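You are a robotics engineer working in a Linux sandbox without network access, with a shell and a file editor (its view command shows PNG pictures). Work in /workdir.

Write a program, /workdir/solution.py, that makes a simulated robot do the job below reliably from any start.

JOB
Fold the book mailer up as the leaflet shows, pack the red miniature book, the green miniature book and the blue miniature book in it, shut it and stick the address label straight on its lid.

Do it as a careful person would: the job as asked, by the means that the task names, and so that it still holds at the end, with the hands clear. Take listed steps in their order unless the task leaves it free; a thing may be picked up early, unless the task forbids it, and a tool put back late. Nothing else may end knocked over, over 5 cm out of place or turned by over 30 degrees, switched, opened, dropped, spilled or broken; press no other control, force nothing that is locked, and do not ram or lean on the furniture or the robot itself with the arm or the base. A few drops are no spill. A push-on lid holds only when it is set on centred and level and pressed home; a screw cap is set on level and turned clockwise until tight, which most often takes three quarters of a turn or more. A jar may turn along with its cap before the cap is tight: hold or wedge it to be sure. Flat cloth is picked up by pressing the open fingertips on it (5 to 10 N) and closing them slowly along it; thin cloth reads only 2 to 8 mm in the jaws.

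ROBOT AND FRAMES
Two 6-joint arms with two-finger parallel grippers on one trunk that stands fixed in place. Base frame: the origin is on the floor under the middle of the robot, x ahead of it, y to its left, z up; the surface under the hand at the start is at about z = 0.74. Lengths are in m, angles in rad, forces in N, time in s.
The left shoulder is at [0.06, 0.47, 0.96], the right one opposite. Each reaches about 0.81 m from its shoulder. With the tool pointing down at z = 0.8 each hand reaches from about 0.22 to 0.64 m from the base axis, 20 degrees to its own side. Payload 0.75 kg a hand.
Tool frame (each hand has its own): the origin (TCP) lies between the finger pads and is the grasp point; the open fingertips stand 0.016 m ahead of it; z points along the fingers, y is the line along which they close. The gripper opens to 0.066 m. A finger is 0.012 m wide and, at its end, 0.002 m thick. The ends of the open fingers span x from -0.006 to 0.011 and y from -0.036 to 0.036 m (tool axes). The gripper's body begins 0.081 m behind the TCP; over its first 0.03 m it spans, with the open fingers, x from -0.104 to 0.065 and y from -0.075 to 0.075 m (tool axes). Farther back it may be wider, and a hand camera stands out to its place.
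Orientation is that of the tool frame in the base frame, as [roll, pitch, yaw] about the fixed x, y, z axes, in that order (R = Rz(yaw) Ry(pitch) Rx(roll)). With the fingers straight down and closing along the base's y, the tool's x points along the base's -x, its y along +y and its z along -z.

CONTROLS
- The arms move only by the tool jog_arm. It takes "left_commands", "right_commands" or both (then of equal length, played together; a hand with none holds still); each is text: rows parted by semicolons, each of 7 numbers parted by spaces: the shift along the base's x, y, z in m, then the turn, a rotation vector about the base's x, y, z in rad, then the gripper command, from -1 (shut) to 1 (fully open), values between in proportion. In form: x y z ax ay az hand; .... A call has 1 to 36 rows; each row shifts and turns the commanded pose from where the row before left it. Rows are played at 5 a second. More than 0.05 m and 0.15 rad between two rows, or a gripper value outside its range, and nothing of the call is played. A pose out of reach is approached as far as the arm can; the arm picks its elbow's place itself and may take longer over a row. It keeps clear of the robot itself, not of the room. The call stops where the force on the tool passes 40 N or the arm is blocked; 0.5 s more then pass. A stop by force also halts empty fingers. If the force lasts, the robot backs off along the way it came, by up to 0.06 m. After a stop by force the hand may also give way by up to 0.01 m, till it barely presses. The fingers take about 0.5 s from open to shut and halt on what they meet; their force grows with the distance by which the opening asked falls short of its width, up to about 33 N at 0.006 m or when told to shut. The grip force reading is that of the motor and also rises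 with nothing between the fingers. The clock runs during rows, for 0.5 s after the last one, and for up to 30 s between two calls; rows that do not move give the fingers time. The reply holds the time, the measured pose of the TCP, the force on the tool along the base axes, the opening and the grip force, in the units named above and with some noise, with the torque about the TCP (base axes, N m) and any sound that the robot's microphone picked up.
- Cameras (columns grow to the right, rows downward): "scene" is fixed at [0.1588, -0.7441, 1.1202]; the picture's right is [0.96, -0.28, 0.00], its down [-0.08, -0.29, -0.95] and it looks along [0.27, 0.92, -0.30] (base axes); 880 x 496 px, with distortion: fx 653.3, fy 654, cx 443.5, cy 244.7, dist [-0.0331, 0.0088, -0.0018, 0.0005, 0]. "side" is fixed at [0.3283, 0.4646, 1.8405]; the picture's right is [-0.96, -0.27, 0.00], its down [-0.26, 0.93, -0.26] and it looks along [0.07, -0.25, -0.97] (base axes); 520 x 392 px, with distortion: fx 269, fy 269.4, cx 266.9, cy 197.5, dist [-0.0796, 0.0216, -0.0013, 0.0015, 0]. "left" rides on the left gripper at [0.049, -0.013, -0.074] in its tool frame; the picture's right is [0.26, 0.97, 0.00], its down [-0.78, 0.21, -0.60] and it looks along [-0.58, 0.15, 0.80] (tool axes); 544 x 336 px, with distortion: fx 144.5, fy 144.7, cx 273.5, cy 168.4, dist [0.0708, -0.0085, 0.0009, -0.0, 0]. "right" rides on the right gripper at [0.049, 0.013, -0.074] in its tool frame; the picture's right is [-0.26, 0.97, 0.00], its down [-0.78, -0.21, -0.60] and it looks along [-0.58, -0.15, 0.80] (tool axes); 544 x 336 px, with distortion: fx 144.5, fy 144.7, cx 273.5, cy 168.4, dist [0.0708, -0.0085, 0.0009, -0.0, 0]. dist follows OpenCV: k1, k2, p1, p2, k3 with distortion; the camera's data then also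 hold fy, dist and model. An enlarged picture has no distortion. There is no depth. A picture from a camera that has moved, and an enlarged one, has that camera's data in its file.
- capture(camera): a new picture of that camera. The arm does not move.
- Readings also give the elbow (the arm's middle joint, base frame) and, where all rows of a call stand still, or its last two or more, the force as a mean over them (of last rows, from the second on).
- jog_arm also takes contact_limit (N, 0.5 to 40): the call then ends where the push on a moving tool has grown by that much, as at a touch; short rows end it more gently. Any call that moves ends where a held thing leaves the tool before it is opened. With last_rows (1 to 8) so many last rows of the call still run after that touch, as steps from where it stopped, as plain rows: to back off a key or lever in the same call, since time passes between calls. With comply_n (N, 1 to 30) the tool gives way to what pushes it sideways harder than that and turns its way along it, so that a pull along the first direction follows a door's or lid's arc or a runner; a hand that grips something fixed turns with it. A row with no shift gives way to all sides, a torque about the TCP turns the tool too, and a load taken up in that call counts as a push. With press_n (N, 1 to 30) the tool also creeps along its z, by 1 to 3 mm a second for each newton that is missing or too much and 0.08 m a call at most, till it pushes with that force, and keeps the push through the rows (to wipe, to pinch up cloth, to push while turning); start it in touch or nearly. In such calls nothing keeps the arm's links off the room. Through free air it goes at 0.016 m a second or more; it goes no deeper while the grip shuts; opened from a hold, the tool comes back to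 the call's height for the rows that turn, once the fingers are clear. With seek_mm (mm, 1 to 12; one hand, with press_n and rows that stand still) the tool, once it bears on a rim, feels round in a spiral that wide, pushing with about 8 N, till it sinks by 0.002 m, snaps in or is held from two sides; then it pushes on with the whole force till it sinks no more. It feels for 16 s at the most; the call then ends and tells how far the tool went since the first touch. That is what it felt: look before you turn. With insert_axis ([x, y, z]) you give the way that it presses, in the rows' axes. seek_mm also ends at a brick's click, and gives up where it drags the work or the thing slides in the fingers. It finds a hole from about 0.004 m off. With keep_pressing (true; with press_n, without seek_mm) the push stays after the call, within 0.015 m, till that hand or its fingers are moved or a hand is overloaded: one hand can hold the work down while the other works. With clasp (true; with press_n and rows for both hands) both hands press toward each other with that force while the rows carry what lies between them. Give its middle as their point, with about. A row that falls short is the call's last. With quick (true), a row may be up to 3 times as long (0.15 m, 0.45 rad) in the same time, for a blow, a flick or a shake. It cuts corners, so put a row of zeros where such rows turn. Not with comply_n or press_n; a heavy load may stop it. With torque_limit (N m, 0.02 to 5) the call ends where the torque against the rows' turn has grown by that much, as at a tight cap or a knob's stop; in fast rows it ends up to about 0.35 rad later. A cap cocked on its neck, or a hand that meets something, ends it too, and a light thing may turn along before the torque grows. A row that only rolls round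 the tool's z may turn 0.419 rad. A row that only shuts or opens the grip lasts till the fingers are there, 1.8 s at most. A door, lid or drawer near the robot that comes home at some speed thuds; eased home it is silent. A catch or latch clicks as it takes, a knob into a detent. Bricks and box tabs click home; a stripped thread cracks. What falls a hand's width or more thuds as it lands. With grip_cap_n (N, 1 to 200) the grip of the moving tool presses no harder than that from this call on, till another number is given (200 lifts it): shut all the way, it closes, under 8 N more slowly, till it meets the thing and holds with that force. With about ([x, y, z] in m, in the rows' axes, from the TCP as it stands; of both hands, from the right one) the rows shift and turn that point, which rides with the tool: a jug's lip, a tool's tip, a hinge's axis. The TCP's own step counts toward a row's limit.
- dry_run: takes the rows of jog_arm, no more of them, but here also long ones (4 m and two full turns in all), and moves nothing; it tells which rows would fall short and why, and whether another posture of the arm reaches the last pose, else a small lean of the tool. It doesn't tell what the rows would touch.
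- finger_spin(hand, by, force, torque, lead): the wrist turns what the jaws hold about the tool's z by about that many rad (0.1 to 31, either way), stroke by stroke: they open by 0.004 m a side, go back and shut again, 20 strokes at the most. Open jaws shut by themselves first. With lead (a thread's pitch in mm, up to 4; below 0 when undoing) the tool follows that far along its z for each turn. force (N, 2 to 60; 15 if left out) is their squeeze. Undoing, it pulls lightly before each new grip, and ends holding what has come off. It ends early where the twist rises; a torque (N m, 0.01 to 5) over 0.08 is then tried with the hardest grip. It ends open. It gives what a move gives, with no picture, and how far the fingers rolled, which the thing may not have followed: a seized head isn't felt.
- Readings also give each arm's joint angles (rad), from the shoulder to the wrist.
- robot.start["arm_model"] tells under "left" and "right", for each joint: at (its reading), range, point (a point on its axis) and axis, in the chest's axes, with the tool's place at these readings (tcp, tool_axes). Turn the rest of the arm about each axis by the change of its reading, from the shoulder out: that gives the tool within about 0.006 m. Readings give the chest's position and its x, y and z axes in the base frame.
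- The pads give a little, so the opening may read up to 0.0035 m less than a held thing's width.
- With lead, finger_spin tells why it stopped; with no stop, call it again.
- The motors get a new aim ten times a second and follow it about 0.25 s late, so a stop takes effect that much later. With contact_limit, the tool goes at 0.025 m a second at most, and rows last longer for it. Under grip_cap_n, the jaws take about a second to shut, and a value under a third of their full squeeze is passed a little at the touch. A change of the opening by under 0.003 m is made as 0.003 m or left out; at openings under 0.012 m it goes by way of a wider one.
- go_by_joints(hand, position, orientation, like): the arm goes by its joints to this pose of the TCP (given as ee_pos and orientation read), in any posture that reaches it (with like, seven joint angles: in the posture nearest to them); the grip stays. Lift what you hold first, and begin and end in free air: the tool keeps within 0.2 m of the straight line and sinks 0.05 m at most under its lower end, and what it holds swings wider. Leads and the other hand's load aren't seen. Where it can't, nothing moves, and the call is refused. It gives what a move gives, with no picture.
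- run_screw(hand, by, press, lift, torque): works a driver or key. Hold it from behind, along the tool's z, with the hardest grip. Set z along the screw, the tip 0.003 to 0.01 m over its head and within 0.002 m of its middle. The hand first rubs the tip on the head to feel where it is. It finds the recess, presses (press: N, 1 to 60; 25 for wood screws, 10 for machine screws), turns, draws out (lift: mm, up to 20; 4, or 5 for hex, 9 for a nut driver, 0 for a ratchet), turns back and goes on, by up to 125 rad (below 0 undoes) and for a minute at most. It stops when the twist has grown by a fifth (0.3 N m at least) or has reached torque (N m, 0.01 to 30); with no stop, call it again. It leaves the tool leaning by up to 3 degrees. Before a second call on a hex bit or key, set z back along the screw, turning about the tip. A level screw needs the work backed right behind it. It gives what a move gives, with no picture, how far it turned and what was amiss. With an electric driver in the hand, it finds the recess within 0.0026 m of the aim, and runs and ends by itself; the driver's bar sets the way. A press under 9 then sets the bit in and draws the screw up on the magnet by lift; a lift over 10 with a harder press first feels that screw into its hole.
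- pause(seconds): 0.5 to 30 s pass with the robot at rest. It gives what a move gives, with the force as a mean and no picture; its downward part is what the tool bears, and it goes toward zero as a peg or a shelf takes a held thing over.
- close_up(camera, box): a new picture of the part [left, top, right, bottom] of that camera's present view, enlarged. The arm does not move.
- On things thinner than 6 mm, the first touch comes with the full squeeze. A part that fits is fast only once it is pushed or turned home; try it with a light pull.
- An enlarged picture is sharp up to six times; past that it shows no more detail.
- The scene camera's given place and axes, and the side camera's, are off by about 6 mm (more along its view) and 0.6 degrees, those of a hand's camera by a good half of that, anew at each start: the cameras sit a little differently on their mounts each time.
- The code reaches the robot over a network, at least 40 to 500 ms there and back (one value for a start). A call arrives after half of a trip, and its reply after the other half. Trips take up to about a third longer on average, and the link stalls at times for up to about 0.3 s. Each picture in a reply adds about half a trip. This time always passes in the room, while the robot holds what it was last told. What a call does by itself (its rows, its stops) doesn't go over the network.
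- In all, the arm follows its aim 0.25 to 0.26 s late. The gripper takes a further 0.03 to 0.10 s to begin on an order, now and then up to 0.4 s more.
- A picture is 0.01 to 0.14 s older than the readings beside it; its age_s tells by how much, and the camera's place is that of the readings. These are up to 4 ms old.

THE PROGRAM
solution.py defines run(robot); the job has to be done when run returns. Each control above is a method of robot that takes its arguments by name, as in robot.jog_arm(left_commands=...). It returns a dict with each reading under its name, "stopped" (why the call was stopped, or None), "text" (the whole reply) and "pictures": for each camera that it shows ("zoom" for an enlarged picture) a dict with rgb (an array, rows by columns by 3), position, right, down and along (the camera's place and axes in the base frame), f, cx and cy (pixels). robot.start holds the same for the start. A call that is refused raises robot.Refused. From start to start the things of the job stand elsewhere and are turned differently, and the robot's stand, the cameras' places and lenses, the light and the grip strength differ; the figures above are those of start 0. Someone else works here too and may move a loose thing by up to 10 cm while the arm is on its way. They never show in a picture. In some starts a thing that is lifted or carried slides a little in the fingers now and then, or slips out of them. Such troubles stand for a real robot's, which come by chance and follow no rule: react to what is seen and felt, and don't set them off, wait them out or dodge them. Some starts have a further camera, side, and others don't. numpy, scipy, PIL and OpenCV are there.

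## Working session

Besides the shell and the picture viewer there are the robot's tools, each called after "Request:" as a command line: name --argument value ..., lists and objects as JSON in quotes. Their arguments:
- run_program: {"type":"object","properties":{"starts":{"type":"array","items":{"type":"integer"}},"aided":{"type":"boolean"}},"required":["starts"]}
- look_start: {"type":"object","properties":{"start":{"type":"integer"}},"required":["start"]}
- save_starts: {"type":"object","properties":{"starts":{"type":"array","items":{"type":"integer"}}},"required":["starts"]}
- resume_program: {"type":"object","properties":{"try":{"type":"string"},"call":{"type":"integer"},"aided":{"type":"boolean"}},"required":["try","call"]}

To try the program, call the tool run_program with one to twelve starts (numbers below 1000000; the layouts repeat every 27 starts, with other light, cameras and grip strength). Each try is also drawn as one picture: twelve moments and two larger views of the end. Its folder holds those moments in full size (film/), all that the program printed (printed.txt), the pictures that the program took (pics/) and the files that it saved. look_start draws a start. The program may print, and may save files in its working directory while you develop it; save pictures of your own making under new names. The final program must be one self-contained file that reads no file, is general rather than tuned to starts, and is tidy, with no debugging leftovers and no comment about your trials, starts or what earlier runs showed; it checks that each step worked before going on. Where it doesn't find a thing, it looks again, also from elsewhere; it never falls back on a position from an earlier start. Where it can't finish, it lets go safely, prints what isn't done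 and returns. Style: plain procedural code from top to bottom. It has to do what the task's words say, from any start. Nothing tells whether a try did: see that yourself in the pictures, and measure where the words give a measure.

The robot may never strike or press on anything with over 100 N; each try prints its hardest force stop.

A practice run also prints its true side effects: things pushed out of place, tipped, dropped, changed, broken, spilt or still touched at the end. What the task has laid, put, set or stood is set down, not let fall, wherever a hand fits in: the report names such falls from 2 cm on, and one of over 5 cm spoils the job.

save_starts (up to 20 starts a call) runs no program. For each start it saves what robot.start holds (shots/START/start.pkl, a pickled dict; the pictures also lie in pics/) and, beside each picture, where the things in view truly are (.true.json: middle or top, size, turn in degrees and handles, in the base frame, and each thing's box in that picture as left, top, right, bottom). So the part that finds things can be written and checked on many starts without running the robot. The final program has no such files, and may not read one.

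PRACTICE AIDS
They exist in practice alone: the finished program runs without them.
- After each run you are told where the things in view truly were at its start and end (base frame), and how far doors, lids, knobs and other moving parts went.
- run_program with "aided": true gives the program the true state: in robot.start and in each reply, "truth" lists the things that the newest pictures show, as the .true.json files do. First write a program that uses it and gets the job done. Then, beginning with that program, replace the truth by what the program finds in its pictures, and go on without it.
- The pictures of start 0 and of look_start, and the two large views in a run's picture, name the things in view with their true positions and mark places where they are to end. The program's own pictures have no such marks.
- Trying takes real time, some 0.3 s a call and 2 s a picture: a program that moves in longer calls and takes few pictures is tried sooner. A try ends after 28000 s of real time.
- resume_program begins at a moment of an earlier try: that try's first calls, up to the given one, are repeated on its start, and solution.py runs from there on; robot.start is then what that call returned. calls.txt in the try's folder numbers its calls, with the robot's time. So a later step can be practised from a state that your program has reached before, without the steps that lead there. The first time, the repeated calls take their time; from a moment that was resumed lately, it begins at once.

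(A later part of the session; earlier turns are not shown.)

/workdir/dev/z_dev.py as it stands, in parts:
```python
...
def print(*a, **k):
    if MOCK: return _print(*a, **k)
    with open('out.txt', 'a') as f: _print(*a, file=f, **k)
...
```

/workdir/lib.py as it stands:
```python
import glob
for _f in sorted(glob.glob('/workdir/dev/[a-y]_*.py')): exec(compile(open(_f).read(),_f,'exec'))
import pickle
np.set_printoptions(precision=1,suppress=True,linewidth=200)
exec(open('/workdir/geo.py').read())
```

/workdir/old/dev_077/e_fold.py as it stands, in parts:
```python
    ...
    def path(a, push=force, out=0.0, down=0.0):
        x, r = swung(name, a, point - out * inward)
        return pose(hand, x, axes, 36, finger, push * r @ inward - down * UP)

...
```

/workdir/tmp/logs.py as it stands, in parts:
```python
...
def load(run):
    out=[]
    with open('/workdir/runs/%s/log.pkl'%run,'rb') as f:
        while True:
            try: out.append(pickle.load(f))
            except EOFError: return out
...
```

```bash
cd /workdir && cat dev/j_fold.py dev/k_side.py
```

```text
# ---------------------------------------------------------------- the front and back walls

ON_LID, ON_BASE = pointing(140, 20, 20), pointing(130, 22, -40)
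AT_EDGE, UNDER = pointing(172, 14, 90), pointing(180, 55, 90)
LOWER = lower_finger(UNDER)
TIPPING, BEHIND_FRONT, ON_FLAP = pointing(188, 28, 85), pointing(94, 39, -90), pointing(180, 8, 170)


def hold(hand, u, v, axes, brace=(0, 0), gap=0):
    """Press the mailer onto the table with the fingertips."""
    move(hand, pose(hand, (u, v, 6), axes, gap), pose(hand, (u, v, 3.5), axes, gap, push=(0, 0, -3)), speed=0.06)
    for force in (18, 13, 8):
        if not play({hand: glide(hand, [pose(hand, (u, v, 3.5), axes, gap, push=(*brace, -force))])}):
            break
    expect({'base': 0})


def at_wing(hand, angle, push=0.0, out=0.0, down=0.0, above=0.0):
    """The pose with a fingertip against the edge of the wing, as that rises."""
    x, r = swung('right wing', angle, (146 + out, 174, above))
    return pose(hand, x, AT_EDGE, 36, LOWER, -push * r[:, 0] - down * UP)


def under_wing(hand, u, height):
    return pose(hand, (u, 180, height), UNDER, 66, LOWER)


def under_lid(hand, angle):
    x, r = swung('back', angle, (86, 180, 0))
    return pose(hand, x, facing(pointing(180, 55 + 15 * min(1, angle / 45))[:, 2], -LOWER * r[:, 2]), 66, LOWER)


def back_stances(hand):
    holder = OTHER[hand]
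    return [(holder, pose(holder, (75, 170, 3), ON_LID)), (holder, pose(holder, (20, -10, 3), ON_BASE))] + [
        (hand, target) for target in (at_wing(hand, 0, out=7), under_wing(hand, 154, 2), under_lid(hand, 5), under_lid(hand, 45),
                                      under_lid(hand, 92), drawn_back(under_lid(hand, 45), 75))]


def lift_wing(hand):
    """Bend the flat wing up a little by friction: a fingertip on the table presses on its edge, then rises with it."""
    holder, wing = OTHER[hand], hand + ' wing'
    go({holder: pose(holder, (75, 170, 20), ON_LID), hand: at_wing(hand, 0, out=9, above=12)}, True)
    confirm()
    move(holder, pose(holder, (75, 170, 15), ON_LID))
    hold(holder, 75, 170, ON_LID, brace=(-3, 0))
    for force in (9, 11, 13):
        locate()
        move(hand, at_wing(hand, 0, out=4, above=3), at_wing(hand, 0, 0, 3, 2), at_wing(hand, 0, 3, 0, 3), at_wing(hand, 0, force, 0, 2), speed=0.02)
        follow(hand, lambda angle: at_wing(hand, angle, force), 0, 23, LOWER, speed=0.02, stray=np.array([-1 / 7, 0, 0]))
        move(hand, at_wing(hand, 12, 4), at_wing(hand, 8, out=8), at_wing(hand, 0, out=12, above=12), speed=0.03)
        expect({wing: 9})
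        locate(wing)
        if fold(wing) > 6.5:
            return unload(holder)
    raise Trouble('the wing does not lift')


def raise_back():
    """Get a finger under the lid by its wing and swing lid and back wall up."""
    hand = bring(back_stances, [hand for hand in HANDS if fold(hand + ' wing') > 6.5] or HANDS)
    holder = OTHER[hand]
    if fold(hand + ' wing') < 6.5:
        lift_wing(hand)
    go({hand: under_wing(hand, 158, 12), holder: pose(holder, (20, -10, 20), ON_BASE)}, True)
    hold(holder, 20, -10, ON_BASE)
    confirm()
    move(hand, under_wing(hand, 151, 4), under_wing(hand, 148, 2), under_wing(hand, 136, 2), speed=0.02)
    move(hand, under_wing(hand, 86, 3))
    move(hand, *[under_lid(hand, angle) for angle in (*np.linspace(5, 92, 12), 75, 60, 45)], speed=0.08)
    expect({'back': 35})
    withdraw(hand, 75)
    unload(holder, rise=40)
    park(*HANDS)
    locate('back', 'base')


def on_back(hand, angle):
    return pose(hand, swung('back', angle, (65, 92, 4))[0], TIPPING)


def behind_front(hand, v, height, force=0):
    return pose(hand, (30, v, height), BEHIND_FRONT, 66, 1, (0, 0, -force))


def under_front(hand, angle, force=0):
    return behind_front(hand, *swung('front', angle, (0, -102, 0))[0][1:], force)


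def round_lid(hand, angle, u=78, wider=0, force=0):
    """The pose that has the lid between the fingers, from the side."""
    x = swung('back', angle, (u, np.interp(angle, [120, 150], [145, 135]), max(0, u - 92) * 0.12 - wider / 2))[0]
    r = swung('back', min(angle, 142), x)[1]
    return pose(hand, x, facing(pointing(180, np.interp(angle, [90, 140], [54, 38]))[:, 2], r[:, 2]),
                np.interp(angle, [110, 140], [14, 22]) + wider, -1, (0, 0, -force))


def crease_stances(hand):
    holder = OTHER[hand]
    return [(holder, pose(holder, (195, 0, height), ON_FLAP, 60)) for height in (3, 90)] + [
        (hand, round_lid(hand, *x)) for x in [(42, 165, 36), (34,), (90,), (125,), (160,), (76, 165, 26)]]


def front_stances(hand):
    holder = OTHER[hand]
    return crease_stances(holder) + [
        (holder, target) for target in (on_back(holder, 69), on_back(holder, 15), pose(holder, (55, 0, 3), TIPPING))] + [
        (hand, target) for target in (behind_front(hand, -116, 80), behind_front(hand, -92, 4), under_front(hand, 100), under_front(hand, 155))]


def bear_down(hand, on_wall):
    """Press an overfolded wall down by and by, so that its ears give way and it comes to its stop."""
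    for angle, force in [(140, 4), (146, 8), (152, 10), (158, 11), (162, 12), (164, 14), (164, 14), (164, 14)]:
        press(hand, *[on_wall(hand, angle, force=force)] * 3)


def raise_front():
    """Tip the base up by pressing the back wall down, set it down with a finger under the front wall, and crease that."""
    hand = bring(front_stances, HANDS)
    holder, back = OTHER[hand], fold('back')
    go({holder: on_back(holder, back + 35 - fold('base')), hand: behind_front(hand, -116, 80 + fold('base'))}, True)
    confirm('base')
    if fold('front') < 30:
        if fold('base') < 10:
            move(holder, *[on_back(holder, angle) for angle in np.linspace(back + 5, back - 19, 4)], speed=0.06)
        move(hand, behind_front(hand, -112, 35), behind_front(hand, -100, 10), behind_front(hand, -92, 4), speed=0.08)
        move(holder, on_back(holder, back + 5), speed=0.08)
    else:
        move(hand, behind_front(hand, -122, 30), under_front(hand, 20), speed=0.08)
    move(holder, pose(holder, (55, 12, 50), TIPPING), pose(holder, (55, 0, 30), TIPPING), speed=0.08)
    hold(holder, 55, 0, TIPPING)
    expect({'front': max(15, fold('front'))})
    locate()
    follow(hand, lambda angle: under_front(hand, angle), 30, 100, 1, speed=0.06, within=5)
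    move(hand, *[under_front(hand, angle) for angle in (80, 60, 48)], speed=0.08)
    unload(holder, rise=10)
    hold(holder, 55, 33, TIPPING)
    follow(hand, lambda angle: under_front(hand, angle), 50, 128, 1, speed=0.06, within=3)
    move(holder, pose(holder, (55, 33, 3.5), TIPPING, push=(0, 0, -8)))
    bear_down(hand, under_front)
    move(hand, *[under_front(hand, angle) for angle in (145, 120, 100, 80, 60)], behind_front(hand, -115, 80), speed=0.1)
    expect({'front': 92, 'left front ear': -40, 'right front ear': -40})
    go({hand: pose(hand, (150, -70, 110), pointing(140, 20, 0), 60)})
    locate('front', 'left front ear', 'right front ear')
    if fold('front') > 60:
        crease_back(holder)
    else:
        unload(holder, rise=90)
        park(*HANDS)


def crease_back(hand=None):
    """Take the lid between the fingers and fold the back wall well past upright; the hand, if named, now holds the base down."""
    holding = hand is not None
    if not holding:
        hand = bring(crease_stances, HANDS)
        park(*HANDS)
    holder = OTHER[hand]
    go({holder: pose(holder, (195, 0, 90), ON_FLAP, 60)})
    hold(holder, 195, 0, ON_FLAP, gap=60)
    if holding:
        unload(hand, rise=90)
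    go({hand: pose(hand, (170, 40, 110), pointing(180, 40, 90), 50)})
    go({hand: round_lid(hand, fold('back') + 8, 165, 36)}, True)
    confirm('back')
    back = fold('back')
    move(hand, round_lid(hand, back, 155, 36), round_lid(hand, back, 78, 36), round_lid(hand, back), speed=0.08)
    follow(hand, lambda angle: round_lid(hand, angle), back, 130, -1, speed=0.08, within=4)
    bear_down(hand, round_lid)
    move(hand, *[round_lid(hand, angle) for angle in np.linspace(145, 78, 8)], round_lid(hand, 76, 78, 26), round_lid(hand, 76, 165, 26), speed=0.1)
    expect({'back': 80, 'lid': -5, hand + ' wing': -20, 'left back ear': -40, 'right back ear': -40})
    unload(holder, rise=60)
    park(*HANDS)
    locate('back', 'front', hand + ' wing', 'left back ear', 'right back ear')


# ---------------------------------------------------------------- the ears and the side walls

OUTER = lower_finger(pointing(180, 30, 90))
INNER = -lower_finger(pointing(180, 10, -90))


def round_flap(hand, way, crease, height, u, out, gap):
    """The pose with one fingertip so far along from a flap's crease and so far out from the mailer's middle."""
    lean = np.interp(u, [-10, 38], [58 + 2 * way, 48]) - max(0, 35 - height) / 5
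    return pose(hand, (crease + u, way * out, height), facing(pointing(180, lean)[:, 2], (0, -1, 0)), gap, way)


def flap_path(hand, way, wall, crease, height, length, angle, dip=0):
    """Poses that come up to an upright flap, sweep it round its crease, pinch it flat on its wall, and let go.

    A sweep that dips so many mm at first spares a wall that is not held."""
    def at(u, out, gap, above=0):
        return round_flap(hand, way, crease, height + above, u, out, gap)

    radius, bent = length - 13, np.radians(min(angle, 0))
    outside = wall + 27 - 0.75 * length * np.sin(bent)
    sweep = [at(4 + radius * np.cos(a), wall - radius * np.sin(a), np.interp(a, [0, 1.4], [12, 66]), np.interp(a, [0.8, 1.7], [-dip, 0]))
             for a in np.linspace(bent, 2.1, 10)]
    pinch = [at(-14, 25, 36)] + [at(-14, min(49.5, 54 - gap), gap) for gap in (20, 10, 0, 0, 0)]
    release = [at(-12, 52.5 - gap, gap) for gap in (20, 40, length + 9, length + 9)]
    return at(length + 21, outside + 2, 12, 35), [at(length * np.cos(bent) - 9, outside, 12, -dip)] + sweep, pinch, release + [drawn_back(release[-1], 85)]


def pinch_flap(hand, path):
    go({hand: path()[0]}, True)
    confirm()
    start, sweep, pinch, release = path()
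    move(hand, start, *sweep, speed=0.08)
    move(hand, *pinch, speed=0.06)
    move(hand, *release, speed=0.08)


def path_stances(hand, path):
    start, sweep, pinch, release = path
    return [(hand, target) for target in (start, *sweep[::3], pinch[-1], release[-1])]


def ear_path(hand, wall):
    return flap_path(hand, 1 if wall == 'back' else -1, swung('back', fold(wall), (0, 86, 0))[0][1], 100, 35, 47,
                     fold('%s %s ear' % (hand, wall)), 22 * (wall == 'back'))


def on_inner(raised, bend, d):
    """Place (u, height) on the outside of the inner wall, d mm from its crease."""
    R, t = panel_frames({'right outer': raised, 'right top': min(bend, 90), 'right inner': max(0, bend - 90)})['right inner']
    return (R @ [173.1 + d, 0, -2] + t / MM + 1.5 * UP)[[0, 2]]


def under_flap(hand, u, height, lean=30):
    return pose(hand, (u, -28, height), pointing(180, lean, 90), 66, OUTER)


def raise_stances(hand):
    return pinch_stances(OTHER[hand], 52) + [(hand, under_flap(hand, *x)) for x in [
        (248, 90), (248, 5), (216, 5), on_inner(50, 0, 36), (*on_inner(90, 75, 36), 45), (175, 125)]]


def ear_stances(hand):
    return raise_stances(hand) + path_stances(hand, ear_path(hand, 'back')) + path_stances(hand, ear_path(hand, 'front'))


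def fold_ear(hand, wall):
    """Fold an ear of the front or back wall in."""
    ear = '%s %s ear' % (hand, wall)
    bring(ear_stances, [hand])
    steady_front(OTHER[hand], 52)
    S['swept'].add(ear)
    pinch_flap(hand, lambda: ear_path(hand, wall))
    expect({ear: 100, wall: max(fold(wall), 84)})
    park(hand)
    locate(ear, 'back', hand + ' wing')


def raise_flap(hand):
    """Lift the mailer to get a finger under a side flap, stand that up and break its upper crease."""
    holder = OTHER[hand]
    bring(raise_stances, [hand])
    steady_front(holder, 52)
    go({hand: under_flap(hand, 248, 90)})
    confirm()
    move(holder, on_front(holder, 52), on_front(holder, 52, 60, v=-48.5), speed=0.06)
    move(hand, *[under_flap(hand, *x) for x in [(248, 10), (240, 5), (216, 5)]], speed=0.08)
    move(holder, on_front(holder, 52), on_front(holder, 52, force=10), speed=0.06)
    move(hand, *[under_flap(hand, *on_inner(a, 0, np.interp(a, [10, 40], [42, 36]))) for a in range(10, 91, 10)],
         *[under_flap(hand, *on_inner(90, bend, 36), 30 + bend / 5) for bend in (20, 40, 60, 78)], speed=0.08)
    move(hand, *[under_flap(hand, *x) for x in [(*on_inner(90, 40, 40), 33), (140, 112), (175, 125)]], speed=0.1)
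    expect({hand + ' outer': 50, hand + ' top': 26})
    park(hand)
    locate(hand + ' outer')


def astride(hand, height, gap, force=0, u=100, lean=0.5):
    """The pose that takes a side wall between the fingers."""
    return pose(hand, (u, -22, height), pointing(180, lean, -90), gap, push=(0, 0, -force))


def behind_flap(hand, u, height, lean, gap):
    return pose(hand, (u, -22, height), pointing(180, lean, -90 + np.interp(u, [70, 190], [0, 15]) * (height > 70)), gap, INNER)


def rolling(hand, bend, d):
    """The pose with one finger on the inner wall as it is rolled down, and the other backing the outer wall."""
    lean = np.interp(bend, [70, 110, 145], [24, 17, -3])
    u, height = on_inner(90, bend, d)
    backing = np.interp(bend, [60, 85, 108, 125], [132, 128, 109, 105])
    return behind_flap(hand, u, height, lean, max(13, (backing - u) / np.cos(np.radians(lean))))


def looks_closed(hand):
    return fold(hand + ' outer') > 78 and fold(hand + ' top') + fold(hand + ' inner') > 155


def wall_closed(hand):
    """Whether a side wall looks closed, after it has clicked or has been pressed home twice."""
    return S['pressed'][hand] >= 2 and looks_closed(hand)


def way_to_roll(hand):
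    """Poses that stand the side flap up and roll it; one that is rolled already is taken by its outer wall."""
    roll = [rolling(hand, *x) for x in [(35, 20), (60, 20), (85, 26), (108, 36), (125, 44), (140, 48), (150, 48), (158, 46)]]
    if looks_closed(hand):
        return [astride(hand, height, 30) for height in (118, 75, 40, 20)]
    if fold(hand + ' inner') > 35:
        return [pose(hand, (u, -22, height), pointing(180, 24, -90), 66, -INNER) for u, height in [(170, 115), (165, 46), (135, 48), (112, 52)]] + roll[3:]
    return [behind_flap(hand, *x) for x in [(195, 135, 8, 10), (192, 80, 8, 10), (140, 86, 12, 24)]] + roll


def roll_stances(hand):
    return pinch_stances(OTHER[hand], 52) + [(hand, target) for target in (
        *way_to_roll(hand), astride(hand, 6, 0), astride(hand, 17, 0, lean=-3), astride(hand, 118, 26))]


def squeeze_wall(hand):
    """Squeeze the side wall shut low down; rolling the hand meanwhile lifts the tab along the floor to its slot."""
    for _ in range(4):
        middle = 104.5 - jaws(hand) / 2
        limit_grip(hand, 8)
        move(hand, *[astride(hand, 17, 0, 6, middle, -3)] * 3, astride(hand, 17, 0, 0, middle, -3))
        middle = 104.5 - jaws(hand) / 2
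        limit_grip(hand, FULL_GRIP)
        move(hand, *[astride(hand, 17 + 2 * f, 0, 0, middle + f * (100 - middle), -3 + 10 * f) for f in (0.2, 0.4, 0.6, 0.8, 1, 1, 1)])
        print('   squeezed %.1f' % jaws(hand))  # DEV
        if jaws(hand) < 11:
            break
    move(hand, *[astride(hand, 19, 0)] * 3)


def roll_flap(hand):
    """Roll the inner wall down over the ears, stroke its tab into the slot and press the wall home from above."""
    holder = OTHER[hand]
    bring(roll_stances, [hand])
    steady_front(holder, 52)
    go({hand: way_to_roll(hand)[0]})
    confirm()
    way, clicks = way_to_roll(hand), S['clicks']
    move(hand, *way[:3], speed=0.08)
    move(hand, *way[3:], speed=0.04)
    expect({hand + ' ' + name: 90 for name in ('outer', 'top', 'inner', 'back ear', 'front ear')})
    squeeze_wall(hand)
    limit_grip(hand, 8)
    if S['clicks'] == clicks:
        press(hand, astride(hand, 19, 0, 6), astride(hand, 8, 0, 10), speed=0.02)
    press(hand, *[astride(hand, 15, 0)] * 2)
    limit_grip(hand, FULL_GRIP)
    press(hand, *[astride(hand, 15, 26)] * 3)
    move(hand, astride(hand, 17, 26), astride(hand, 78, 26), speed=0.1)
    move(hand, *[astride(hand, 78, 1, u=99.5)] * 2, astride(hand, 68, 1, u=99.5), speed=0.06)
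    press(hand, astride(hand, 65, 1, 17, 99.5), speed=0.06)
    S['pressed'][hand] += 1 + (S['clicks'] > clicks)
    unload(hand, rise=40)
    expect({'back': 90, 'lid': 0})
    park(*HANDS)
    locate(hand + ' outer', 'back')
```

```bash
cd /workdir && cat dev/n_label.py; for s in 1 5; do echo == $s; sed -n '/fold the left wing/,$p' runs/089_start$s/out.txt | cut -c1-200 | head -70; done
```

```text
# ---------------------------------------------------------------- the label

LABEL_VIEWS = [(0.32, -0.30, 5), (0.26, -0.24, 0), (0.38, -0.38, 10), (0.42, -0.22, 15)]
LABEL_CORNER = np.array([21.0, -34.0])
LABEL_AT = 8


def see_label(pic, middle, reach):
    """Look for the label on its feeder and note where they are; False if it is not seen."""
    place = find_rectangle([pic], 'white', LABEL, TABLE + FEEDER_HEIGHT, middle, reach)
    if place is not None:
        body = place + np.r_[about_z(place[2])[:2, 1] * 43 * MM, 0]
        S['things'].update(label=dict(place=place, size=np.r_[LABEL * MM, FEEDER_HEIGHT]),
                           feeder=dict(place=body, size=np.array([0.12, 0.118, FEEDER_HEIGHT])))
    return place is not None


def find_label():
    for x, y, lean in LABEL_VIEWS:
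        go({'right': (np.array([x, y, 1.0]), pointing(0, lean), OPEN)})
        if see_label(look('right'), (0.36, -0.33), 0.2):
            return
    raise Trouble('the label was not found')


def label_grip(place):
    """The fingertips' place on the label's free corner, the tool's axes, and its heading relative to the label."""
    corner = np.r_[place[:2], TABLE + FEEDER_HEIGHT] + about_z(place[2]) @ np.r_[LABEL_CORNER, 0] * MM
    ways = [(abs(heading - 176) + abs(pitch - 12), heading, pitch) for heading in range(151, 192, 5) for pitch in range(6, 37, 3)]
    for _, heading, pitch in sorted(ways):
        R = pointing(np.degrees(place[2]) + heading, 90 - pitch, 90)
        if all(comfortable('right', corner - R @ TIP + shift, R) for shift in (0 * UP, -45 * MM * R[:, 2], 60 * MM * UP)):
            return corner, R, heading
    raise Trouble('the label is out of reach')


def take_label():
    """Peel the label off its feeder by the free corner; returns the tool's heading relative to it."""
    def at(back=0, up=0, gap=24):
        return corner - back * MM * R[:, 2] + up * MM * UP - R @ TIP, R, gap * MM, FREE

    place = S['things']['label']['place']
    go({'right': (np.r_[place[:2] - [0.02, 0], TABLE + 0.16], pointing(0, 0), OPEN)})
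    if not see_label(look('right'), place[:2], 0.13):
        find_label()
    corner, R, heading = label_grip(S['things']['label']['place'])
    print('   label grip', heading, R[2, 2].round(2))  # DEV
    go({'right': at(45)}, True)
    snap('right')  # DEV
    move('right', at(), speed=0.04)
    settle(['right'])
    S['held']['right'] = at(gap=0)
    move('right', at(gap=8), *[at(gap=0)] * 3, at(0, 30, 0), speed=0.03)
    move('right', at(0, 60, 0), speed=0.08)
    snap('right')  # DEV
    del S['things']['label']
    return heading


def with_label(heading, height, gap=0, out=0):
    """The right hand's pose that holds the label over its place on the lid, or so far out to the side."""
    axes = pointing(heading, 76, 90)
    return pose('right', (LABEL_AT + LABEL_CORNER[0] - 3 + out, LABEL_CORNER[1] + 1, height), axes, gap, lower_finger(axes))


def on_label(u, v, height, force=0):
    return pose('left', (-u, v, height), pointing(150, 28, 60), push=(0, 0, -force))


def dab(v, height, gap, force=0):
    return pose('left', (-LABEL_AT - 3, v, height), pointing(90, 14, 180), gap, push=(0, 0, -force))


def label_stances(hand):
    return [(hand, with_label(176, *x)) for x in [(125,), (84,), (84, 12, 45)]] + [('left', target) for target in (
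        on_label(-40, 30, 120), on_label(3, 32, 65), dab(35, 90, 40), dab(-33, 64, 40))]


def stick_label():
    """Lay the label on the lid, far end first, and press it on all over."""
    bring(label_stances, ['right'])
    park('left')
    heading = take_label()
    S['load']['right'] = np.array([[-40, 0, 35, 45]]) * MM
    go({'right': with_label(heading, 125)})
    S['load']['right'] = NO_LOAD
    go({'left': on_label(-40, 30, 120)})
    locate()
    move('right', with_label(heading, 105))
    settle(['right'])
    snap('left', 'right')  # DEV
    move('right', with_label(heading, 84), speed=0.02)
    move('left', on_label(3, 32, 80), on_label(3, 32, 66), on_label(3, 32, 65, 8), speed=0.05)
    del S['held']['right']
    move('right', *[with_label(heading, 84, 12)] * 3, with_label(heading, 84, 12, 40), speed=0.02)
    unload('left', rise=40)
    park('right')
    go({'left': dab(35, 90, 40)}, True)
    snap('left')  # DEV
    for gap in (38, 0):
        move('left', *[dab(v, height, gap, force) for v in np.linspace(35, -33, 6)
                       for height, force in [(72, 0), (64, 0), (64, 10), (64, 10), (64, 0), (72, 0)]], dab(-33, 90, gap), speed=0.06)
    go({'left': dab(0, 130, 66)})
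    snap('left')  # DEV
    S['labelled'] = True
    park(*HANDS)
== 1
>> fold the left wing in [411, 785s] 368,97,-89 B86 F94 LW-35 L6
   plan wing_stances left 32 None
   tight route right -0.3448497258826677 [75.3 15.6]
    ~ 416 fold_wing/steady_front/c m[-1,0,-1] n144 s0.55  | e[0,-2,0] 
    ~ 424 fold_wing/pinch_flap/c m[2,-2,1] n85 s0.90  | e[2,-1,0] LW=-15(-19)
    ~ 433 fold_wing m[-2,0,0] n397 s0.69 LW105 L6 | e[1,-1,0] 
>> fold the right wing in [433, 842s] 365,98,-89 B87 F89 LW105 L6
   plan wing_stances right 28 None
    ~ 439 fold_wing/steady_front/c m[0,0,0] n234 s0.87  | e[1,-1,0] L=0(+6)
    ~ 446 fold_wing/pinch_flap/c m[1,2,1] n77 s0.84  | e[2,0,1] 
    ~ 455 fold_wing m[0,-1,-1] n405 s0.76 RW101 L4 | e[1,-1,0] 
>> shut the lid [455, 896s] 367,97,-89 B89 F88 LW105 RW101
   plan lid_stances left 16 None
    ~ 461 close_lid/set_wing/c m[0,0,0] n291 s0.76  | e[1,-1,0] 
    ~ 470 close_lid/press_wall/c m[0,1,0] n267 s0.68  | e[0,-1,0] 
   on wall [103.2  -5.9  62.3]
    ~ 477 close_lid/crease_tuck/c m[0,1,0] n122 s0.62  | e[0,0,0] 
    ~ 483 close_lid/crease_tuck m[-1,35,3] n228 s0.60 T70 L0 | e[0,-1,0] 
trying to shut the lid: the mailer has slid away
    ~ 493 look_afresh m[2,0,0] n426 s0.72 tilt0 L2 T79 LW101 RW86 | e[2,-1,0] 
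>> shut the lid #2 [493, 972s] 403,98,-87 B91 F89 LW101 RW86 T79
   plan lid_stances left 24 None
    ~ 499 close_lid/set_wing/c m[0,1,0] n253 s0.72  | e[1,0,0] T=42(+38)
    ~ 508 close_lid/press_wall/c m[-1,0,0] n263 s0.68  | e[0,0,0] T=42(+37)
   on wall [109.4  -9.9  42.4]
   on wall [99.9 -5.3 64.3]
    ~ 524 close_lid/set_wing/c m[0,0,0] n162 s0.72  | e[1,-1,0] 
    ~ 533 close_lid/shut_lid/c m[-1,1,0] n185 s0.73 L1 | e[0,0,0] T=42(+38)
    ~ 552 close_lid m[-3,-14,4] n305 s0.78 L51 T-18 | e[1,-1,0] 
>> shut the lid #3 [552, 1086s] 390,102,-83 B91 F91 LW90 L51 RW89 T-18
   plan lid_stances left 21 [440. 100. -90.]
    ~ 559 close_lid/bring/slide/c m[-1,0,0] n57 s0.81  | e[0,-1,0] 
    ~ 564 close_lid/bring m[2,-1,-3] n41 s0.76 tilt0 | e[-1,-1,0] RW=96(-6)
   plan lid_stances left 15 None
    ~ 571 close_lid/press_wall/c m[-23,-10,4] n256 s0.79  | e[0,-1,0] LW=101(-10) RW=101(-11)
trying to shut the lid: the mailer has been moved
    ~ 581 look_afresh m[0,-3,0] n374 s0.76 tilt3 L44 T-13 LW99 RW99 | e[1,-4,0] 
>> shut the lid #4 [581, 1142s] 428,121,-89 B89 F91 LW99 L44 RW99 T-13
   plan lid_stances left 23 [440. 120. -90.]
    ~ 588 close_lid/bring/slide/c m[0,3,0] n68 s0.68  | e[1,-2,0] 
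    ~ 593 close_lid/bring m[-1,5,0] n68 s0.65 tilt0 | e[0,-1,0] 
   plan lid_stances left 22 None
   tight route right -0.7237560353732077 [  1.9 115.1]
    ~ 601 close_lid/press_wall/c m[-2,-2,0] n299 s0.81  | e[0,-1,0] 
   on wall [101.1  -5.8  63.5]
    ~ 607 close_lid/crease_tuck/c m[0,0,0] n119 s0.77  | e[0,0,0] 
    ~ 613 close_lid/crease_tuck m[0,0,0] n179 s0.62 T44 L13 | e[0,0,0] 
    ~ 619 close_lid/shut_lid/c m[0,0,0] n145 s0.73 L13 | e[0,0,0] 
    ~ 635 close_lid m[0,7,-4] n365 s0.88 L46 T56 | e[0,-1,0] 
not done: could not shut the lid 451,122,-95 B92 F90 LW99 L46 RW98 T56
cpu 100
== 5
>> fold the left wing in [417, 764s] 368,98,-90 B87 F93 LW-23 L8
   plan wing_stances left 31 None
    ~ 423 fold_wing/steady_front/c m[0,-1,0] n145 s0.62  | e[1,-4,0] L=0(+7)
    ~ 431 fold_wing/pinch_flap/c m[0,-1,-1] n56 s0.82  | e[1,0,-2] 
    ~ 440 fold_wing m[-1,-3,1] n416 s0.68 LW95 L2 | e[0,-3,0] 
>> fold the right wing in [440, 816s] 364,98,-90 B90 F89 LW95
   plan wing_stances right 28 None
    ~ 446 fold_wing/steady_front/c m[1,0,0] n202 s0.77  | e[1,-3,0] 
    ~ 453 fold_wing/pinch_flap/c m[-1,1,1] n85 s0.77  | e[1,-1,1] L=-0(+6)
    ~ 462 fold_wing m[0,-2,-1] n426 s0.71 RW102 L3 | e[0,-3,0] 
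>> shut the lid [462, 866s] 363,97,-90 B90 F89 LW94 RW102
   plan lid_stances left 14 None
    ~ 468 close_lid/set_wing/c m[-1,1,0] n264 s0.71  | e[-1,-3,0] 
    ~ 478 close_lid/press_wall/c m[-6,-1,2] n212 s0.53  | e[1,-2,0] RW=83(+7)
   on wall [101.9  -7.8  63.2]
    ~ 489 close_lid/crease_tuck/c m[0,3,0] n118 s0.48  | e[1,1,0] RW=83(+6)
    ~ 495 close_lid/crease_tuck m[0,-1,-1] n177 s0.48 T48 L0 | e[1,-2,0] 
    ~ 501 close_lid/set_wing/c m[0,1,0] n129 s0.54  | e[1,-2,0] 
    ~ 512 close_lid/shut_lid/c m[-1,1,0] n158 s0.56 L2 | e[0,0,0] 
    ~ 528 close_lid m[1,28,-2] n301 s0.84 L53 T2 | e[1,-1,0] 
>> shut the lid #2 [528, 989s] 394,106,-90 B93 F91 LW90 L53 RW88
   plan lid_stances left 25 [440. 110. -90.]
    ~ 535 close_lid/bring/slide/c m[-1,0,0] n29 s0.71  | e[0,-1,0] 
trying to shut the lid: the mailer does not look as expected
    ~ 545 look_afresh m[-1,3,0] n328 s0.71 tilt-0 L51 T-1 LW89 RW87 | e[-1,1,0] 
>> shut the lid #3 [545, 1020s] 397,107,-90 B93 F91 LW89 L51 RW87
   plan lid_stances left 25 [440. 110. -90.]
    ~ 552 close_lid/bring/slide/c m[0,-1,0] n23 s0.43  | e[0,0,0] 
trying to shut the lid: the mailer does not look as expected
    ~ 562 look_afresh m[0,1,0] n327 s0.73 tilt-0 L51 T-0 LW88 RW87 | e[-1,2,0] 
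>> shut the lid #4 [562, 1052s] 397,108,-90 B93 F92 LW88 L51 RW87
   plan lid_stances left 25 [440. 110. -90.]
    ~ 569 close_lid/bring/slide/c m[0,-2,0] n19 s0.41  | e[-1,0,0] 
trying to shut the lid: the mailer does not look as expected
    ~ 579 look_afresh m[0,-1,0] n337 s0.74 tilt0 L51 T1 LW88 RW88 | e[-1,1,0] 
not done: could not shut the lid 397,108,-90 B93 F92 LW88 L51 RW88
cpu 89
```

```bash
cd /workdir && ls runs/089_start5 runs/089_start5/film | head -70 | tr '\n' ' '; sed -n '512,530p' runs/089_start5/calls.txt | cut -c1-150; cat tmp/logs.py; cat tmp/ev.py | head -40
```

```text
runs/089_start5: calls.txt ck_033.pkl ck_082.pkl ck_158.pkl ck_183.pkl ck_195.pkl ck_206.pkl ck_235.pkl ck_260.pkl ck_272.pkl ck_283.pkl ck_315.pkl ck_357.pkl ck_393.pkl ck_417.pkl ck_440.pkl ck_462.pkl ck_528.pkl ck_545.pkl ck_562.pkl film film.png log.pkl out.txt pics printed.txt solution.py  runs/089_start5/film: 00_0s.png 01_39s.png 02_80s.png 03_115s.png 04_176s.png 05_248s.png 06_396s.png 07_547s.png 08_710s.png 09_834s.png 10_979s.png 11_1086s.png 512 958.5 s capture
513 962.1 s jog_arm
514 963.9 s jog_arm
515 966.4 s jog_arm
516 968.3 s jog_arm
517 971.0 s jog_arm
518 972.0 s jog_arm
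519 974.6 s jog_arm
520 976.0 s jog_arm
521 977.3 s jog_arm
522 979.1 s jog_arm
523 980.5 s jog_arm
524 982.7 s jog_arm
525 985.4 s jog_arm
526 989.2 s jog_arm
527 989.5 s close_up
528 989.9 s close_up
529 996.0 s jog_arm
530 999.9 s jog_arm
import pickle,cv2,numpy as np
def load(run):
    out=[]
    with open('/workdir/runs/%s/log.pkl'%run,'rb') as f:
        while True:
            try: out.append(pickle.load(f))
            except EOFError: return out
def unpack(p): return {**p,'rgb':cv2.imdecode(p['rgb'],1)}
exec(open('/workdir/lib.py').read()); _real=estimate if 'estimate' in globals() else None
exec(open('dev/z_dev.py').read()); print=_print
import time,sys; sys.path.insert(0,'tmp')
from logs import *
def overlay(view,place,folds,text):
    im=np.clip(view['pic']['rgb'][...,::-1].astype(float)**.7*5.5,0,255).astype('u1')
    pts,pan,x,ac,ol=seen_edges(view,placed_frames(place,folds))
    for a,o in zip(x,ol): cv2.circle(im,tuple((a*4).round().astype(int)),4,(255,0,255) if o else (255,255,0),-1,cv2.LINE_AA,2)
    cv2.putText(im,text,(4,16),0,.5,(0,255,255),1); return cv2.resize(im,(544,336))
def setup(run):
    import glob
    S.update(pickle.load(open(sorted(glob.glob('runs/%s/ck_*.pkl'%run))[0],'rb'))); return load(run)
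def views_of(e):
    S.update(box=e['box'],folds=e['folds'],load=e['load'],things=e['things'])
    return [make_view(unpack(p)) for p in e['pics']]
def sh(f): return ' '.join('%s%+.0f' % ('tilt' if k == 'base' else ''.join(w[0] for w in k.split()).upper(), v) for k, v in sorted(f.items()))
def rel(place,true): return np.r_[about_z(true[2])[:2,:2].T@(place-true)[:2]*1000,np.degrees(place[2]-true[2])]
def sheet(ims,cols=3):
    while len(ims)%cols: ims.append(ims[0]*0)
    cv2.imwrite('tmp/a.png',np.vstack([np.hstack(ims[i:i+cols]) for i in range(0,len(ims),cols)]))
if __name__=='__main__':
  run=sys.argv[1]; L=setup(run); pick=[int(a) for a in sys.argv[2:]]; ims=[]
  for i,e in enumerate(L):
    if e['kind']!='locate' or pick and i not in pick: continue
    t0=time.time(); V=views_of(e); box,tf=e['true']
    place,f,n,share=fit_mailer(V,e['box'],e['folds'],e['loose'])
    d={k:f[k]-tf.get(k,0) for k in f if (k in e['seen'] or k=='base') and abs(f[k]-tf.get(k,0))>3.5}
    print(i,e['caller'].replace('/confirm','/c')[-26:].ljust(26),'g',rel(e['box'],box).round().astype(int),'e',rel(place,box),n,'%.2f'%share,sh(d),'%.0fs'%(time.time()-t0))
    if pick: ims+=[overlay(v,place,f,str(i)) for v in V]
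  if pick: sheet(ims,2 if len(pick)<3 else 4)
```

```bash
cd /workdir && sed -n '/shut the lid/,$p' runs/089_start7/out.txt | cut -c1-200 | head -50; echo; for s in 9 6; do echo == $s;  sed -n '/pack the red/,$p' runs/089_start$s/out.txt | cut -c1-220 | head -50; done
```

```text
>> shut the lid [567, 998s] 362,88,-94 B89 F89 LW102 RW104
   plan lid_stances left 16 None
    ~ 573 close_lid/set_wing/c m[0,1,0] n249 s0.72  | e[1,-1,0] 
    ~ 584 close_lid/press_wall/c m[1,1,0] n242 s0.62  | e[1,0,0] 
   on wall [101.7  -6.4  63.5]
    ~ 595 close_lid/crease_tuck/c m[0,2,0] n124 s0.61  | e[1,2,0] 
    ~ 601 close_lid/crease_tuck m[1,-1,-1] n164 s0.65 T48 L-5 | e[2,-1,0] 
    ~ 607 close_lid/set_wing/c m[0,2,0] n153 s0.67  | e[2,1,0] 
    ~ 618 close_lid/shut_lid/c m[0,2,0] n156 s0.64 L-3 | e[1,2,0] 
    ~ 633 close_lid m[1,-3,0] n325 s0.67 L85 T96 | e[2,-1,0] 
>> stick the label on [633, 1110s] 365,86,-95 B91 F89 LW90 L85 RW90 T96
   plan label_stances right 24 None
   label grip 176 -0.21
    label [357.2  48.1  75. ] -3.8 0
    label [360.4  46.4 126. ] -3.8 19
    ~ 651 stick_label m[0,2,0] n89 s0.45  | e[2,0,0] L=91(-6) T=88(+8)
    label [ 6.2 -1.8 96. ] 0.4 21
    label [11.4 -3.3 64. ] 0.4 3
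    label [12.4 -3.2 64. ] 0.4 3
DONE 367,86,-95 B91 F90 LW90 L85 RW90 T96
cpu 92

== 9
>> pack the red book [333, 616s] 349,106,-91 B88 F88 LW-13 RW9
   plan pack_stances left 21 [360. 110. -90.]
    ~ 339 ing/carry/steady_front/c m[2,-1,0] n96 s0.50  | e[3,-1,0] RW=89(-81)
    ~ 345 pack_book/bring m[17,-3,5] n47 s0.19 tilt3 | e[17,5,4] tilt=13(-10) F=82(+9) B=82(+7) L=30(-29) RW=101(-93)
trying to pack the red book: the mailer does not look as expected
    ~ 351 look_afresh m[5,-3,12] n325 s0.73 tilt-0 L16 T-3 LW-16 RW89 | e[0,1,0] 
>> pack the red book #2 [351, 650s] 357,105,-78 B89 F90 LW-16 L16 RW89
   plan pack_stances left 15 None
   grip 53.2
   grip 53.2
    ~ 367 pack_book/lay_book m[10,55,22] n154 s0.88  | e[0,-1,0] 
   grip 53.2
    ~ 370 pack_book/lay_book m[-1,3,0] n176 s0.85  | e[0,2,0] 
    ~ 380 pack_book/look_in m[0,4,2] n184 s0.88  | e[0,-1,0] 
   book red [30.4  5.2 -4.1] [[31, 3, 10, -4]]
    ~ 388 pack_book/look_in m[0,2,-1] n172 s0.88  | e[0,0,0] RW=80(+7)
   book red [55.3  5.4 -3. ] [[57, 5, 10, -3]]
    ~ 396 pack_book/look_in m[0,3,-1] n194 s0.88  | e[0,1,0] RW=76(+11)
   book red [64.2  9.1 -0.3] [[63, 5, 10, -1]]
>> pack the green book [397, 725s] 423,114,-56 B90 F90 LW-17 L15 RW87
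   plan pack_stances left 52 None
trying to pack the green book: the right hand cannot reach [ 0.5 -0.1  0.9]
the right hand, backing off: the right hand cannot reach [ 0.5 -0.1  0.9]
    ~ 406 look_afresh m[0,0,0] n310 s0.66 tilt-0 L10 T2 LW-14 RW75 | e[-1,1,0] 
>> pack the green book #2 [406, 740s] 423,115,-56 B90 F89 LW-14 L10 RW75
   plan pack_stances left 53 None
trying to pack the green book: the right hand cannot reach [ 0.5 -0.1  0.9]
the right hand, backing off: the right hand cannot reach [ 0.5 -0.1  0.9]
    ~ 411 look_afresh m[0,0,0] n332 s0.71 tilt-0 L11 T1 LW-15 RW75 | e[-1,1,-1] 
>> pack the green book #3 [411, 748s] 423,115,-56 B90 F88 LW-15 L11 RW75
   plan pack_stances left 54 None
trying to pack the green book: the right hand cannot reach [ 0.5 -0.1  0.9]
the right hand, backing off: the right hand cannot reach [ 0.5 -0.1  0.9]
    ~ 416 look_afresh m[0,0,0] n349 s0.70 tilt-0 L11 T2 LW-14 RW76 | e[-1,1,-1] 
>> pack the green book #4 [416, 755s] 422,115,-56 B90 F88 LW-14 L11 RW76
   plan pack_stances left 54 None
trying to pack the green book: the right hand cannot reach [ 0.5 -0.1  0.9]
the right hand, backing off: the right hand cannot reach [ 0.5 -0.1  0.9]
    ~ 421 look_afresh m[-1,0,0] n352 s0.72 tilt-0 L11 T1 LW-14 RW76 | e[-2,1,-1] 
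not done: could not pack the green book 422,115,-56 B90 F88 LW-14 L11 RW76
the right hand, backing off: the right hand cannot reach [ 0.5 -0.1  0.9]
cpu 74
== 6
>> pack the red book [304, 603s] 370,97,-90 B88 F88 LW-30 RW12
   plan pack_stances left 31 None
trying to pack the red book: the red book cannot be made out
    ~ 327 look_afresh m[0,0,0] n437 s0.74 tilt-0 L1 T-1 LW-24 RW88 | e[1,-1,0] LW=-18(-6)
>> pack the red book #2 [327, 651s] 369,96,-90 B88 F88 LW-24 RW88
   plan pack_stances left 30 None
trying to pack the red book: the red book cannot be made out
    ~ 350 look_afresh m[0,0,0] n405 s0.79 tilt-0 L1 T-1 LW-17 RW87 | e[1,-1,0] 
>> pack the red book #3 [350, 704s] 369,96,-90 B88 F88 LW-17 RW87
   plan pack_stances left 30 None
trying to pack the red book: the red book cannot be made out
    ~ 373 look_afresh m[0,0,0] n417 s0.75 tilt0 L1 T-1 LW-18 RW88 | e[1,-1,0] 
>> pack the red book #4 [373, 759s] 369,97,-90 B88 F88 LW-18 RW88
   plan pack_stances left 30 None
trying to pack the red book: the red book cannot be made out
    ~ 391 look_afresh m[0,0,0] n403 s0.78 tilt-0 L1 T-1 LW-18 RW88 | e[1,0,0] 
not done: could not pack the red book 370,96,-90 B88 F88 LW-18 RW88
cpu 67
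```

```bash
cd /workdir && cat dev/h_things.py; cat > tmp/q.py <<'E'
import sys; sys.path.insert(0,'tmp')
from logs import *
L=load('089_start6')
for i,e in enumerate(L):
    if e['kind']=='find' and e['call']<330: print(i,e['call'],e['caller'][-40:],e['colour'],round(e['z'],3),np.round(e['middle'],3),None if e['result'] is None else np.round(e['result']*[1000,1000,57.3],1), [(np.round(t['centre'],3).tolist(),t['yaw']) for t in e['others'] if 'book' in t['name']][:0])
E
python3 tmp/q.py; for s in 9 6 4; do grep -n "RW=\|>>" runs/089_start$s/out.txt | cut -c1-170 | head -22; done
```

```text
# ---------------------------------------------------------------- finding the books and the label

BOOK = np.array([54.0, 78.0, 16.0])
LABEL = np.array([60.0, 80.0])
BOARD_HEIGHT, FEEDER_HEIGHT = 12 * MM, 75 * MM
COLOURS = ('red', 'green', 'blue')
ANY_TURN = np.radians(np.arange(-180, 0, 5))
CORNERS = np.array([(1, 1), (-1, 1), (-1, -1), (1, -1)]) / 2


def of_colour(pic, colour):
    """For each pixel: 1 where it has a book's colour or the label's white, -1 where not, 0 where that cannot be told."""
    bright, warm, yellow = colours(pic)
    if colour == 'white':
        grey = cv2.GaussianBlur(pic['rgb'].min(2).astype('f4'), (0, 0), 0.7)
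        table = np.percentile(grey[(np.abs(warm) < 0.025) & (np.abs(yellow) < 0.03) & (bright > 40)], 70)
        level = np.minimum((grey / table - 1.4) / 0.3, (0.03 - yellow) / 0.04)
    else:
        level = {'red': warm - 0.33, 'green': np.minimum(-0.17 - warm, yellow + 0.15), 'blue': -0.25 - yellow}[colour] / 0.12
    level = cv2.morphologyEx(np.clip(level, -1, 1).astype('f4'), cv2.MORPH_CLOSE, np.ones((5, 5)))
    if colour == 'white':
        return level * (arm_depth(pic) > 1)
    patches = cv2.morphologyEx(((level > 0.1) & (bright > 16)).astype('u1'), cv2.MORPH_CLOSE, np.ones((13, 13)))
    for outline in cv2.findContours(patches, cv2.RETR_EXTERNAL, cv2.CHAIN_APPROX_SIMPLE)[0]:
        cv2.fillConvexPoly(patches, cv2.convexHull(outline), 1)
    level = np.where(cv2.erode(patches, np.ones((3, 3))), np.maximum(level, 0.7), level)
    return np.where((arm_depth(pic) > 1) & (bright > 24), level, np.maximum(level, 0))


def refine_rectangle(views, size, place, z):
    """Fit a level rectangle closely to views (picture, likeness): its place, and the share of its edge that was seen."""
    corners = CORNERS * size * MM
    edge = np.concatenate([a + np.linspace(0.08, 0.92, 16)[:, None] * (b - a) for a, b in zip(corners, np.roll(corners, -1, 0))])
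    out = np.repeat([(0, 1), (-1, 0), (0, -1), (1, 0)], 16, 0)
    distance = np.linalg.norm(np.r_[place[:2], z] - camera_pose(views[0][0])[0])
    steps = np.array([MM, MM, 0.025])

    def contrast(x, width, images):
        halo, (x, y, yaw) = 4 * MM * np.tanh(x[3] / 4), place + x[:3] * steps
        points = np.stack([edge + (halo - width) * out, edge + (halo + width) * out]) @ about_z(yaw)[:, :2].T + [x, y, z]
        return sum(np.subtract(*sample_at(pic, image, points)) for pic, image in images) / 2

    x = np.zeros(4)
    for width in (4 * MM, 2 * MM):
        blurred = [(pic, cv2.GaussianBlur(image, (0, 0), 0.7 * width * pic['f'] / distance)) for pic, image in views]
        x = minimize(lambda x: -contrast(x, width, blurred).mean(), x, method='Nelder-Mead',
                     options=dict(initial_simplex=x + np.eye(5, 4) * width / MM, xatol=0.05, fatol=1e-4)).x
    return place + x[:3] * steps, np.mean(contrast(x, 5 * MM, views) > 0.4)


def find_rectangle(pics, colour, size, z, middle, reach, yaws=ANY_TURN):
    """Place (x, y, turn) of a level rectangle of a colour within reach of a point, or None."""
    views = [(pic, of_colour(pic, colour)) for pic in pics]
    place, score = find_shape(views, [CORNERS * size * MM], z, np.subtract(middle, reach), np.add(middle, reach), 3 * MM, yaws)
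    place, share = refine_rectangle(views, size, place, z)
    return place if score > 0.6 and share > 0.4 else None
0 29 _job/find_label/see_label/find_rectangle white 0.815 [ 0.36 -0.33] [ 261.8 -258.4  -60.6] []
1 33 t_job/find_books/see_book/find_rectangle red 0.768 [0.48 0.25] [ 508.7  601.3 -152.9] []
2 33 t_job/find_books/see_book/find_rectangle green 0.768 [0.48 0.25] [360.4 546.3 -82.5] []
3 33 t_job/find_books/see_book/find_rectangle blue 0.768 [0.48 0.25] [467.8 559.1 -80. ] []
39 306 k_book/take_book/see_book/find_rectangle red 0.768 [0.509 0.601] [599.4 618.9 -64.4] []
40 308 k_book/take_book/see_book/find_rectangle red 0.756 [0.608 0.62 ] [ 626.2  529.4 -155.1] []
41 311 k_book/take_book/see_book/find_rectangle red 0.756 [0.626 0.529] [540.7 504.  -38.2] []
42 313 k_book/take_book/see_book/find_rectangle red 0.756 [0.538 0.504] [ 481.5  574.9 -128.8] []
43 315 k_book/take_book/see_book/find_rectangle red 0.768 [0.496 0.577] [ 427.3  635.  -117.8] []
44 317 k_book/take_book/see_book/find_rectangle red 0.756 [0.422 0.641] [478.9 714.5 -54.5] []
45 321 _book/find_books/see_book/find_rectangle red 0.756 [0.48 0.25] [ 506.7  605.1 -160.3] []
47 329 k_book/take_book/see_book/find_rectangle red 0.768 [0.504 0.602] [592.5 621.6 -63.1] []
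2:>> raise the back wall [33, 51s] 342,73,-122 
12:>> raise the front wall [82, 132s] 350,73,-104 B34 LW10
24:    ~ 174 raise_front/crease_back m[4,13,-4] n433 s0.64 B90 F95 LW-38 LBE-19 RBE-13 | e[2,1,0] LW=-16(-22) RW=11(-11)
25:>> fold the left back ear in [174, 291s] 454,65,-78 B90 F95 LBE-19 LFE-40 LW-38 RBE-13 RFE-39
27:    ~ 181 ing/carry/steady_front/c m[1,-2,0] n234 s0.59  | e[3,-1,0] LW=-16(-21) RW=11(-10)
28:    ~ 188 fold_ear/bring m[-2,0,0] n199 s0.62 tilt1 | e[0,0,0] LW=-16(-22) RW=11(-10)
31:    ~ 200 fold_ear m[0,-1,0] n219 s0.67 LBE96 B90 LW-11 | e[1,0,0] RW=11(-9)
32:>> fold the left front ear in [200, 345s] 340,21,-105 B90 F91 LBE96 LFE-38 LW-11 L-5 RBE-13 RFE-39
34:    ~ 206 fold_ear/pinch_flap/c m[1,1,0] n117 s0.89  | e[2,1,0] RW=11(-9)
35:    ~ 212 fold_ear m[0,0,-2] n208 s0.71 LFE99 B87 LW-10 | e[0,-1,0] RW=11(-9)
36:>> raise the left wall [212, 372s] 341,21,-106 B87 F90 LBE96 LFE99 LW-10 RBE-13 RFE-39
38:    ~ 215 raise_flap/c m[0,2,0] n148 s0.82  | e[0,0,0] RW=11(-9)
39:    ~ 223 raise_flap m[-1,4,-1] n121 s0.48 LO48 LT26 LI1 | e[-1,1,0] L=1(-6) RW=11(-9)
40:>> roll the left wall in [223, 396s] 347,20,-107 B86 F90 LBE96 LFE100 LO48 LT26 LW-10 L-5 RBE-12 RFE-39
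42:    ~ 227 roll_flap/bring m[0,2,0] n117 s0.49 tilt-1 | e[1,1,0] RW=11(-9)
44:    ~ 230 roll_flap/c m[-1,0,0] n99 s0.60  | e[0,1,0] RW=11(-9)
47:    ~ 255 roll_flap m[-1,-3,1] n379 s0.70 LO85 LT90 LI90 B87 | e[0,-1,0] RW=11(-7)
48:>> fold the right back ear in [255, 455s] 339,62,-84 B87 F92 LW-11 RBE-12 RFE-39 RW4
55:>> fold the right front ear in [280, 506s] 386,168,-92 B90 F92 LW-11 RBE101 RFE-39 RW8
61:>> raise the right wall [293, 536s] 390,173,-89 B90 F91 LW-11 RBE101 RFE102 RW9
65:>> roll the right wall in [304, 561s] 397,181,-86 B89 F91 LW-12 RBE101 RFE101 RO45 RT25 RW9
69:    ~ 311 roll_flap/c m[1,0,0] n117 s0.81  | e[2,1,0] RW=87(-78)
2:>> raise the back wall [33, 54s] 320,107,-82 
12:>> raise the front wall [82, 139s] 324,99,-96 B34 LW10
21:    ~ 160 raise_front/crease_back m[1,1,-1] n592 s0.76 B90 F84 LW-29 LBE-26 RBE-24 | e[0,-1,0] LW=-17(-12) RW=12(-11)
22:>> fold the left back ear in [160, 285s] 415,81,-91 B90 F84 LBE-26 LFE-40 LW-29 RBE-24 RFE-40
24:    ~ 165 fold_ear/steady_front/c m[-1,1,0] n307 s0.74  | e[-1,0,0] LW=-17(-12) RW=12(-9)
26:    ~ 179 fold_ear m[-1,0,1] n231 s0.73 LBE94 B91 LW-27 | e[0,1,0] LW=-17(-9) RW=12(-9)
27:>> fold the left front ear in [179, 329s] 416,83,-90 B91 F91 LBE94 LFE-38 LW-27 RBE-24 RFE-38
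29:    ~ 184 fold_ear/pinch_flap/c m[2,2,0] n94 s0.71  | e[2,3,0] RW=12(-9)
30:    ~ 190 fold_ear m[-1,0,-2] n212 s0.69 LFE100 B89 LW-31 | e[-1,0,0] LW=-17(-13) RW=12(-9)
31:>> raise the left wall [190, 355s] 419,81,-92 B89 F91 LBE94 LFE100 LW-31 RBE-24 RFE-38
33:    ~ 193 raise_flap/c m[1,1,0] n149 s0.87  | e[0,0,0] RW=12(-7)
35:>> roll the left wall in [201, 381s] 421,74,-92 B86 F90 LBE95 LFE101 LO46 LT27 LW-31 RBE-23 RFE-38 RW6
43:>> fold the right back ear in [231, 441s] 424,10,-89 B88 F89 LW-30 RBE-22 RFE-37 RW9
50:>> fold the right front ear in [252, 491s] 396,159,-91 B89 F92 LW-30 RBE99 RFE-38 RW11
54:>> raise the right wall [264, 519s] 398,162,-89 B89 F91 LW-30 RBE99 RFE102 RW11
58:>> roll the right wall in [275, 544s] 404,173,-85 B88 F91 LW-30 RBE99 RFE101 RO43 RT25 RW12
62:    ~ 282 roll_flap/c m[0,0,0] n105 s0.95  | e[0,0,-1] RW=85(-74)
65:    ~ 304 roll_flap m[3,0,0] n362 s0.63 RO93 RT90 RI90 B88 | e[1,-1,0] LW=-18(-12) RW=88(-76)
66:>> pack the red book [304, 603s] 370,97,-90 B88 F88 LW-30 RW12
70:>> pack the red book #2 [327, 651s] 369,96,-90 B88 F88 LW-24 RW88
74:>> pack the red book #3 [350, 704s] 369,96,-90 B88 F88 LW-17 RW87
78:>> pack the red book #4 [373, 759s] 369,97,-90 B88 F88 LW-18 RW88
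2:>> raise the back wall [33, 49s] 382,-24,-89 
9:>> raise the front wall [70, 112s] 383,-25,-89 B33 RW8
19:>> fold the left back ear in [149, 243s] 414,-1,-96 B79 F82 LBE-29 LFE-39 RBE-22 RFE-40 RW-12
24:>> fold the left front ear in [169, 284s] 417,-2,-95 B93 F92 LBE96 LFE-38 LW5 RBE-21 RFE-41 RW-12
28:>> raise the left wall [179, 307s] 420,-4,-97 B90 F90 LBE96 LFE100 LW8 RBE-22 RFE-41 RW-12
32:>> roll the left wall in [190, 331s] 425,-8,-97 B88 F89 LBE97 LFE100 LO43 LT26 LW8 RBE-22 RFE-41 RW-12
39:>> roll the left wall in #2 [220, 384s] 420,-9,-90 B87 F90 LBE90 LFE90 LI90 LO51 LT89 LW6 RBE-22 RFE-38 RW-13
45:>> roll the left wall in #3 [253, 446s] 414,-7,-87 B85 F92 LBE90 LFE90 LI90 LO51 LT89 RBE-22 RFE-38 RW-13
51:>> roll the left wall in #4 [286, 507s] 408,-5,-87 B86 F91 LBE90 LFE90 LI90 LO50 LT89 LW4 RBE-22 RFE-38 RW-13
```

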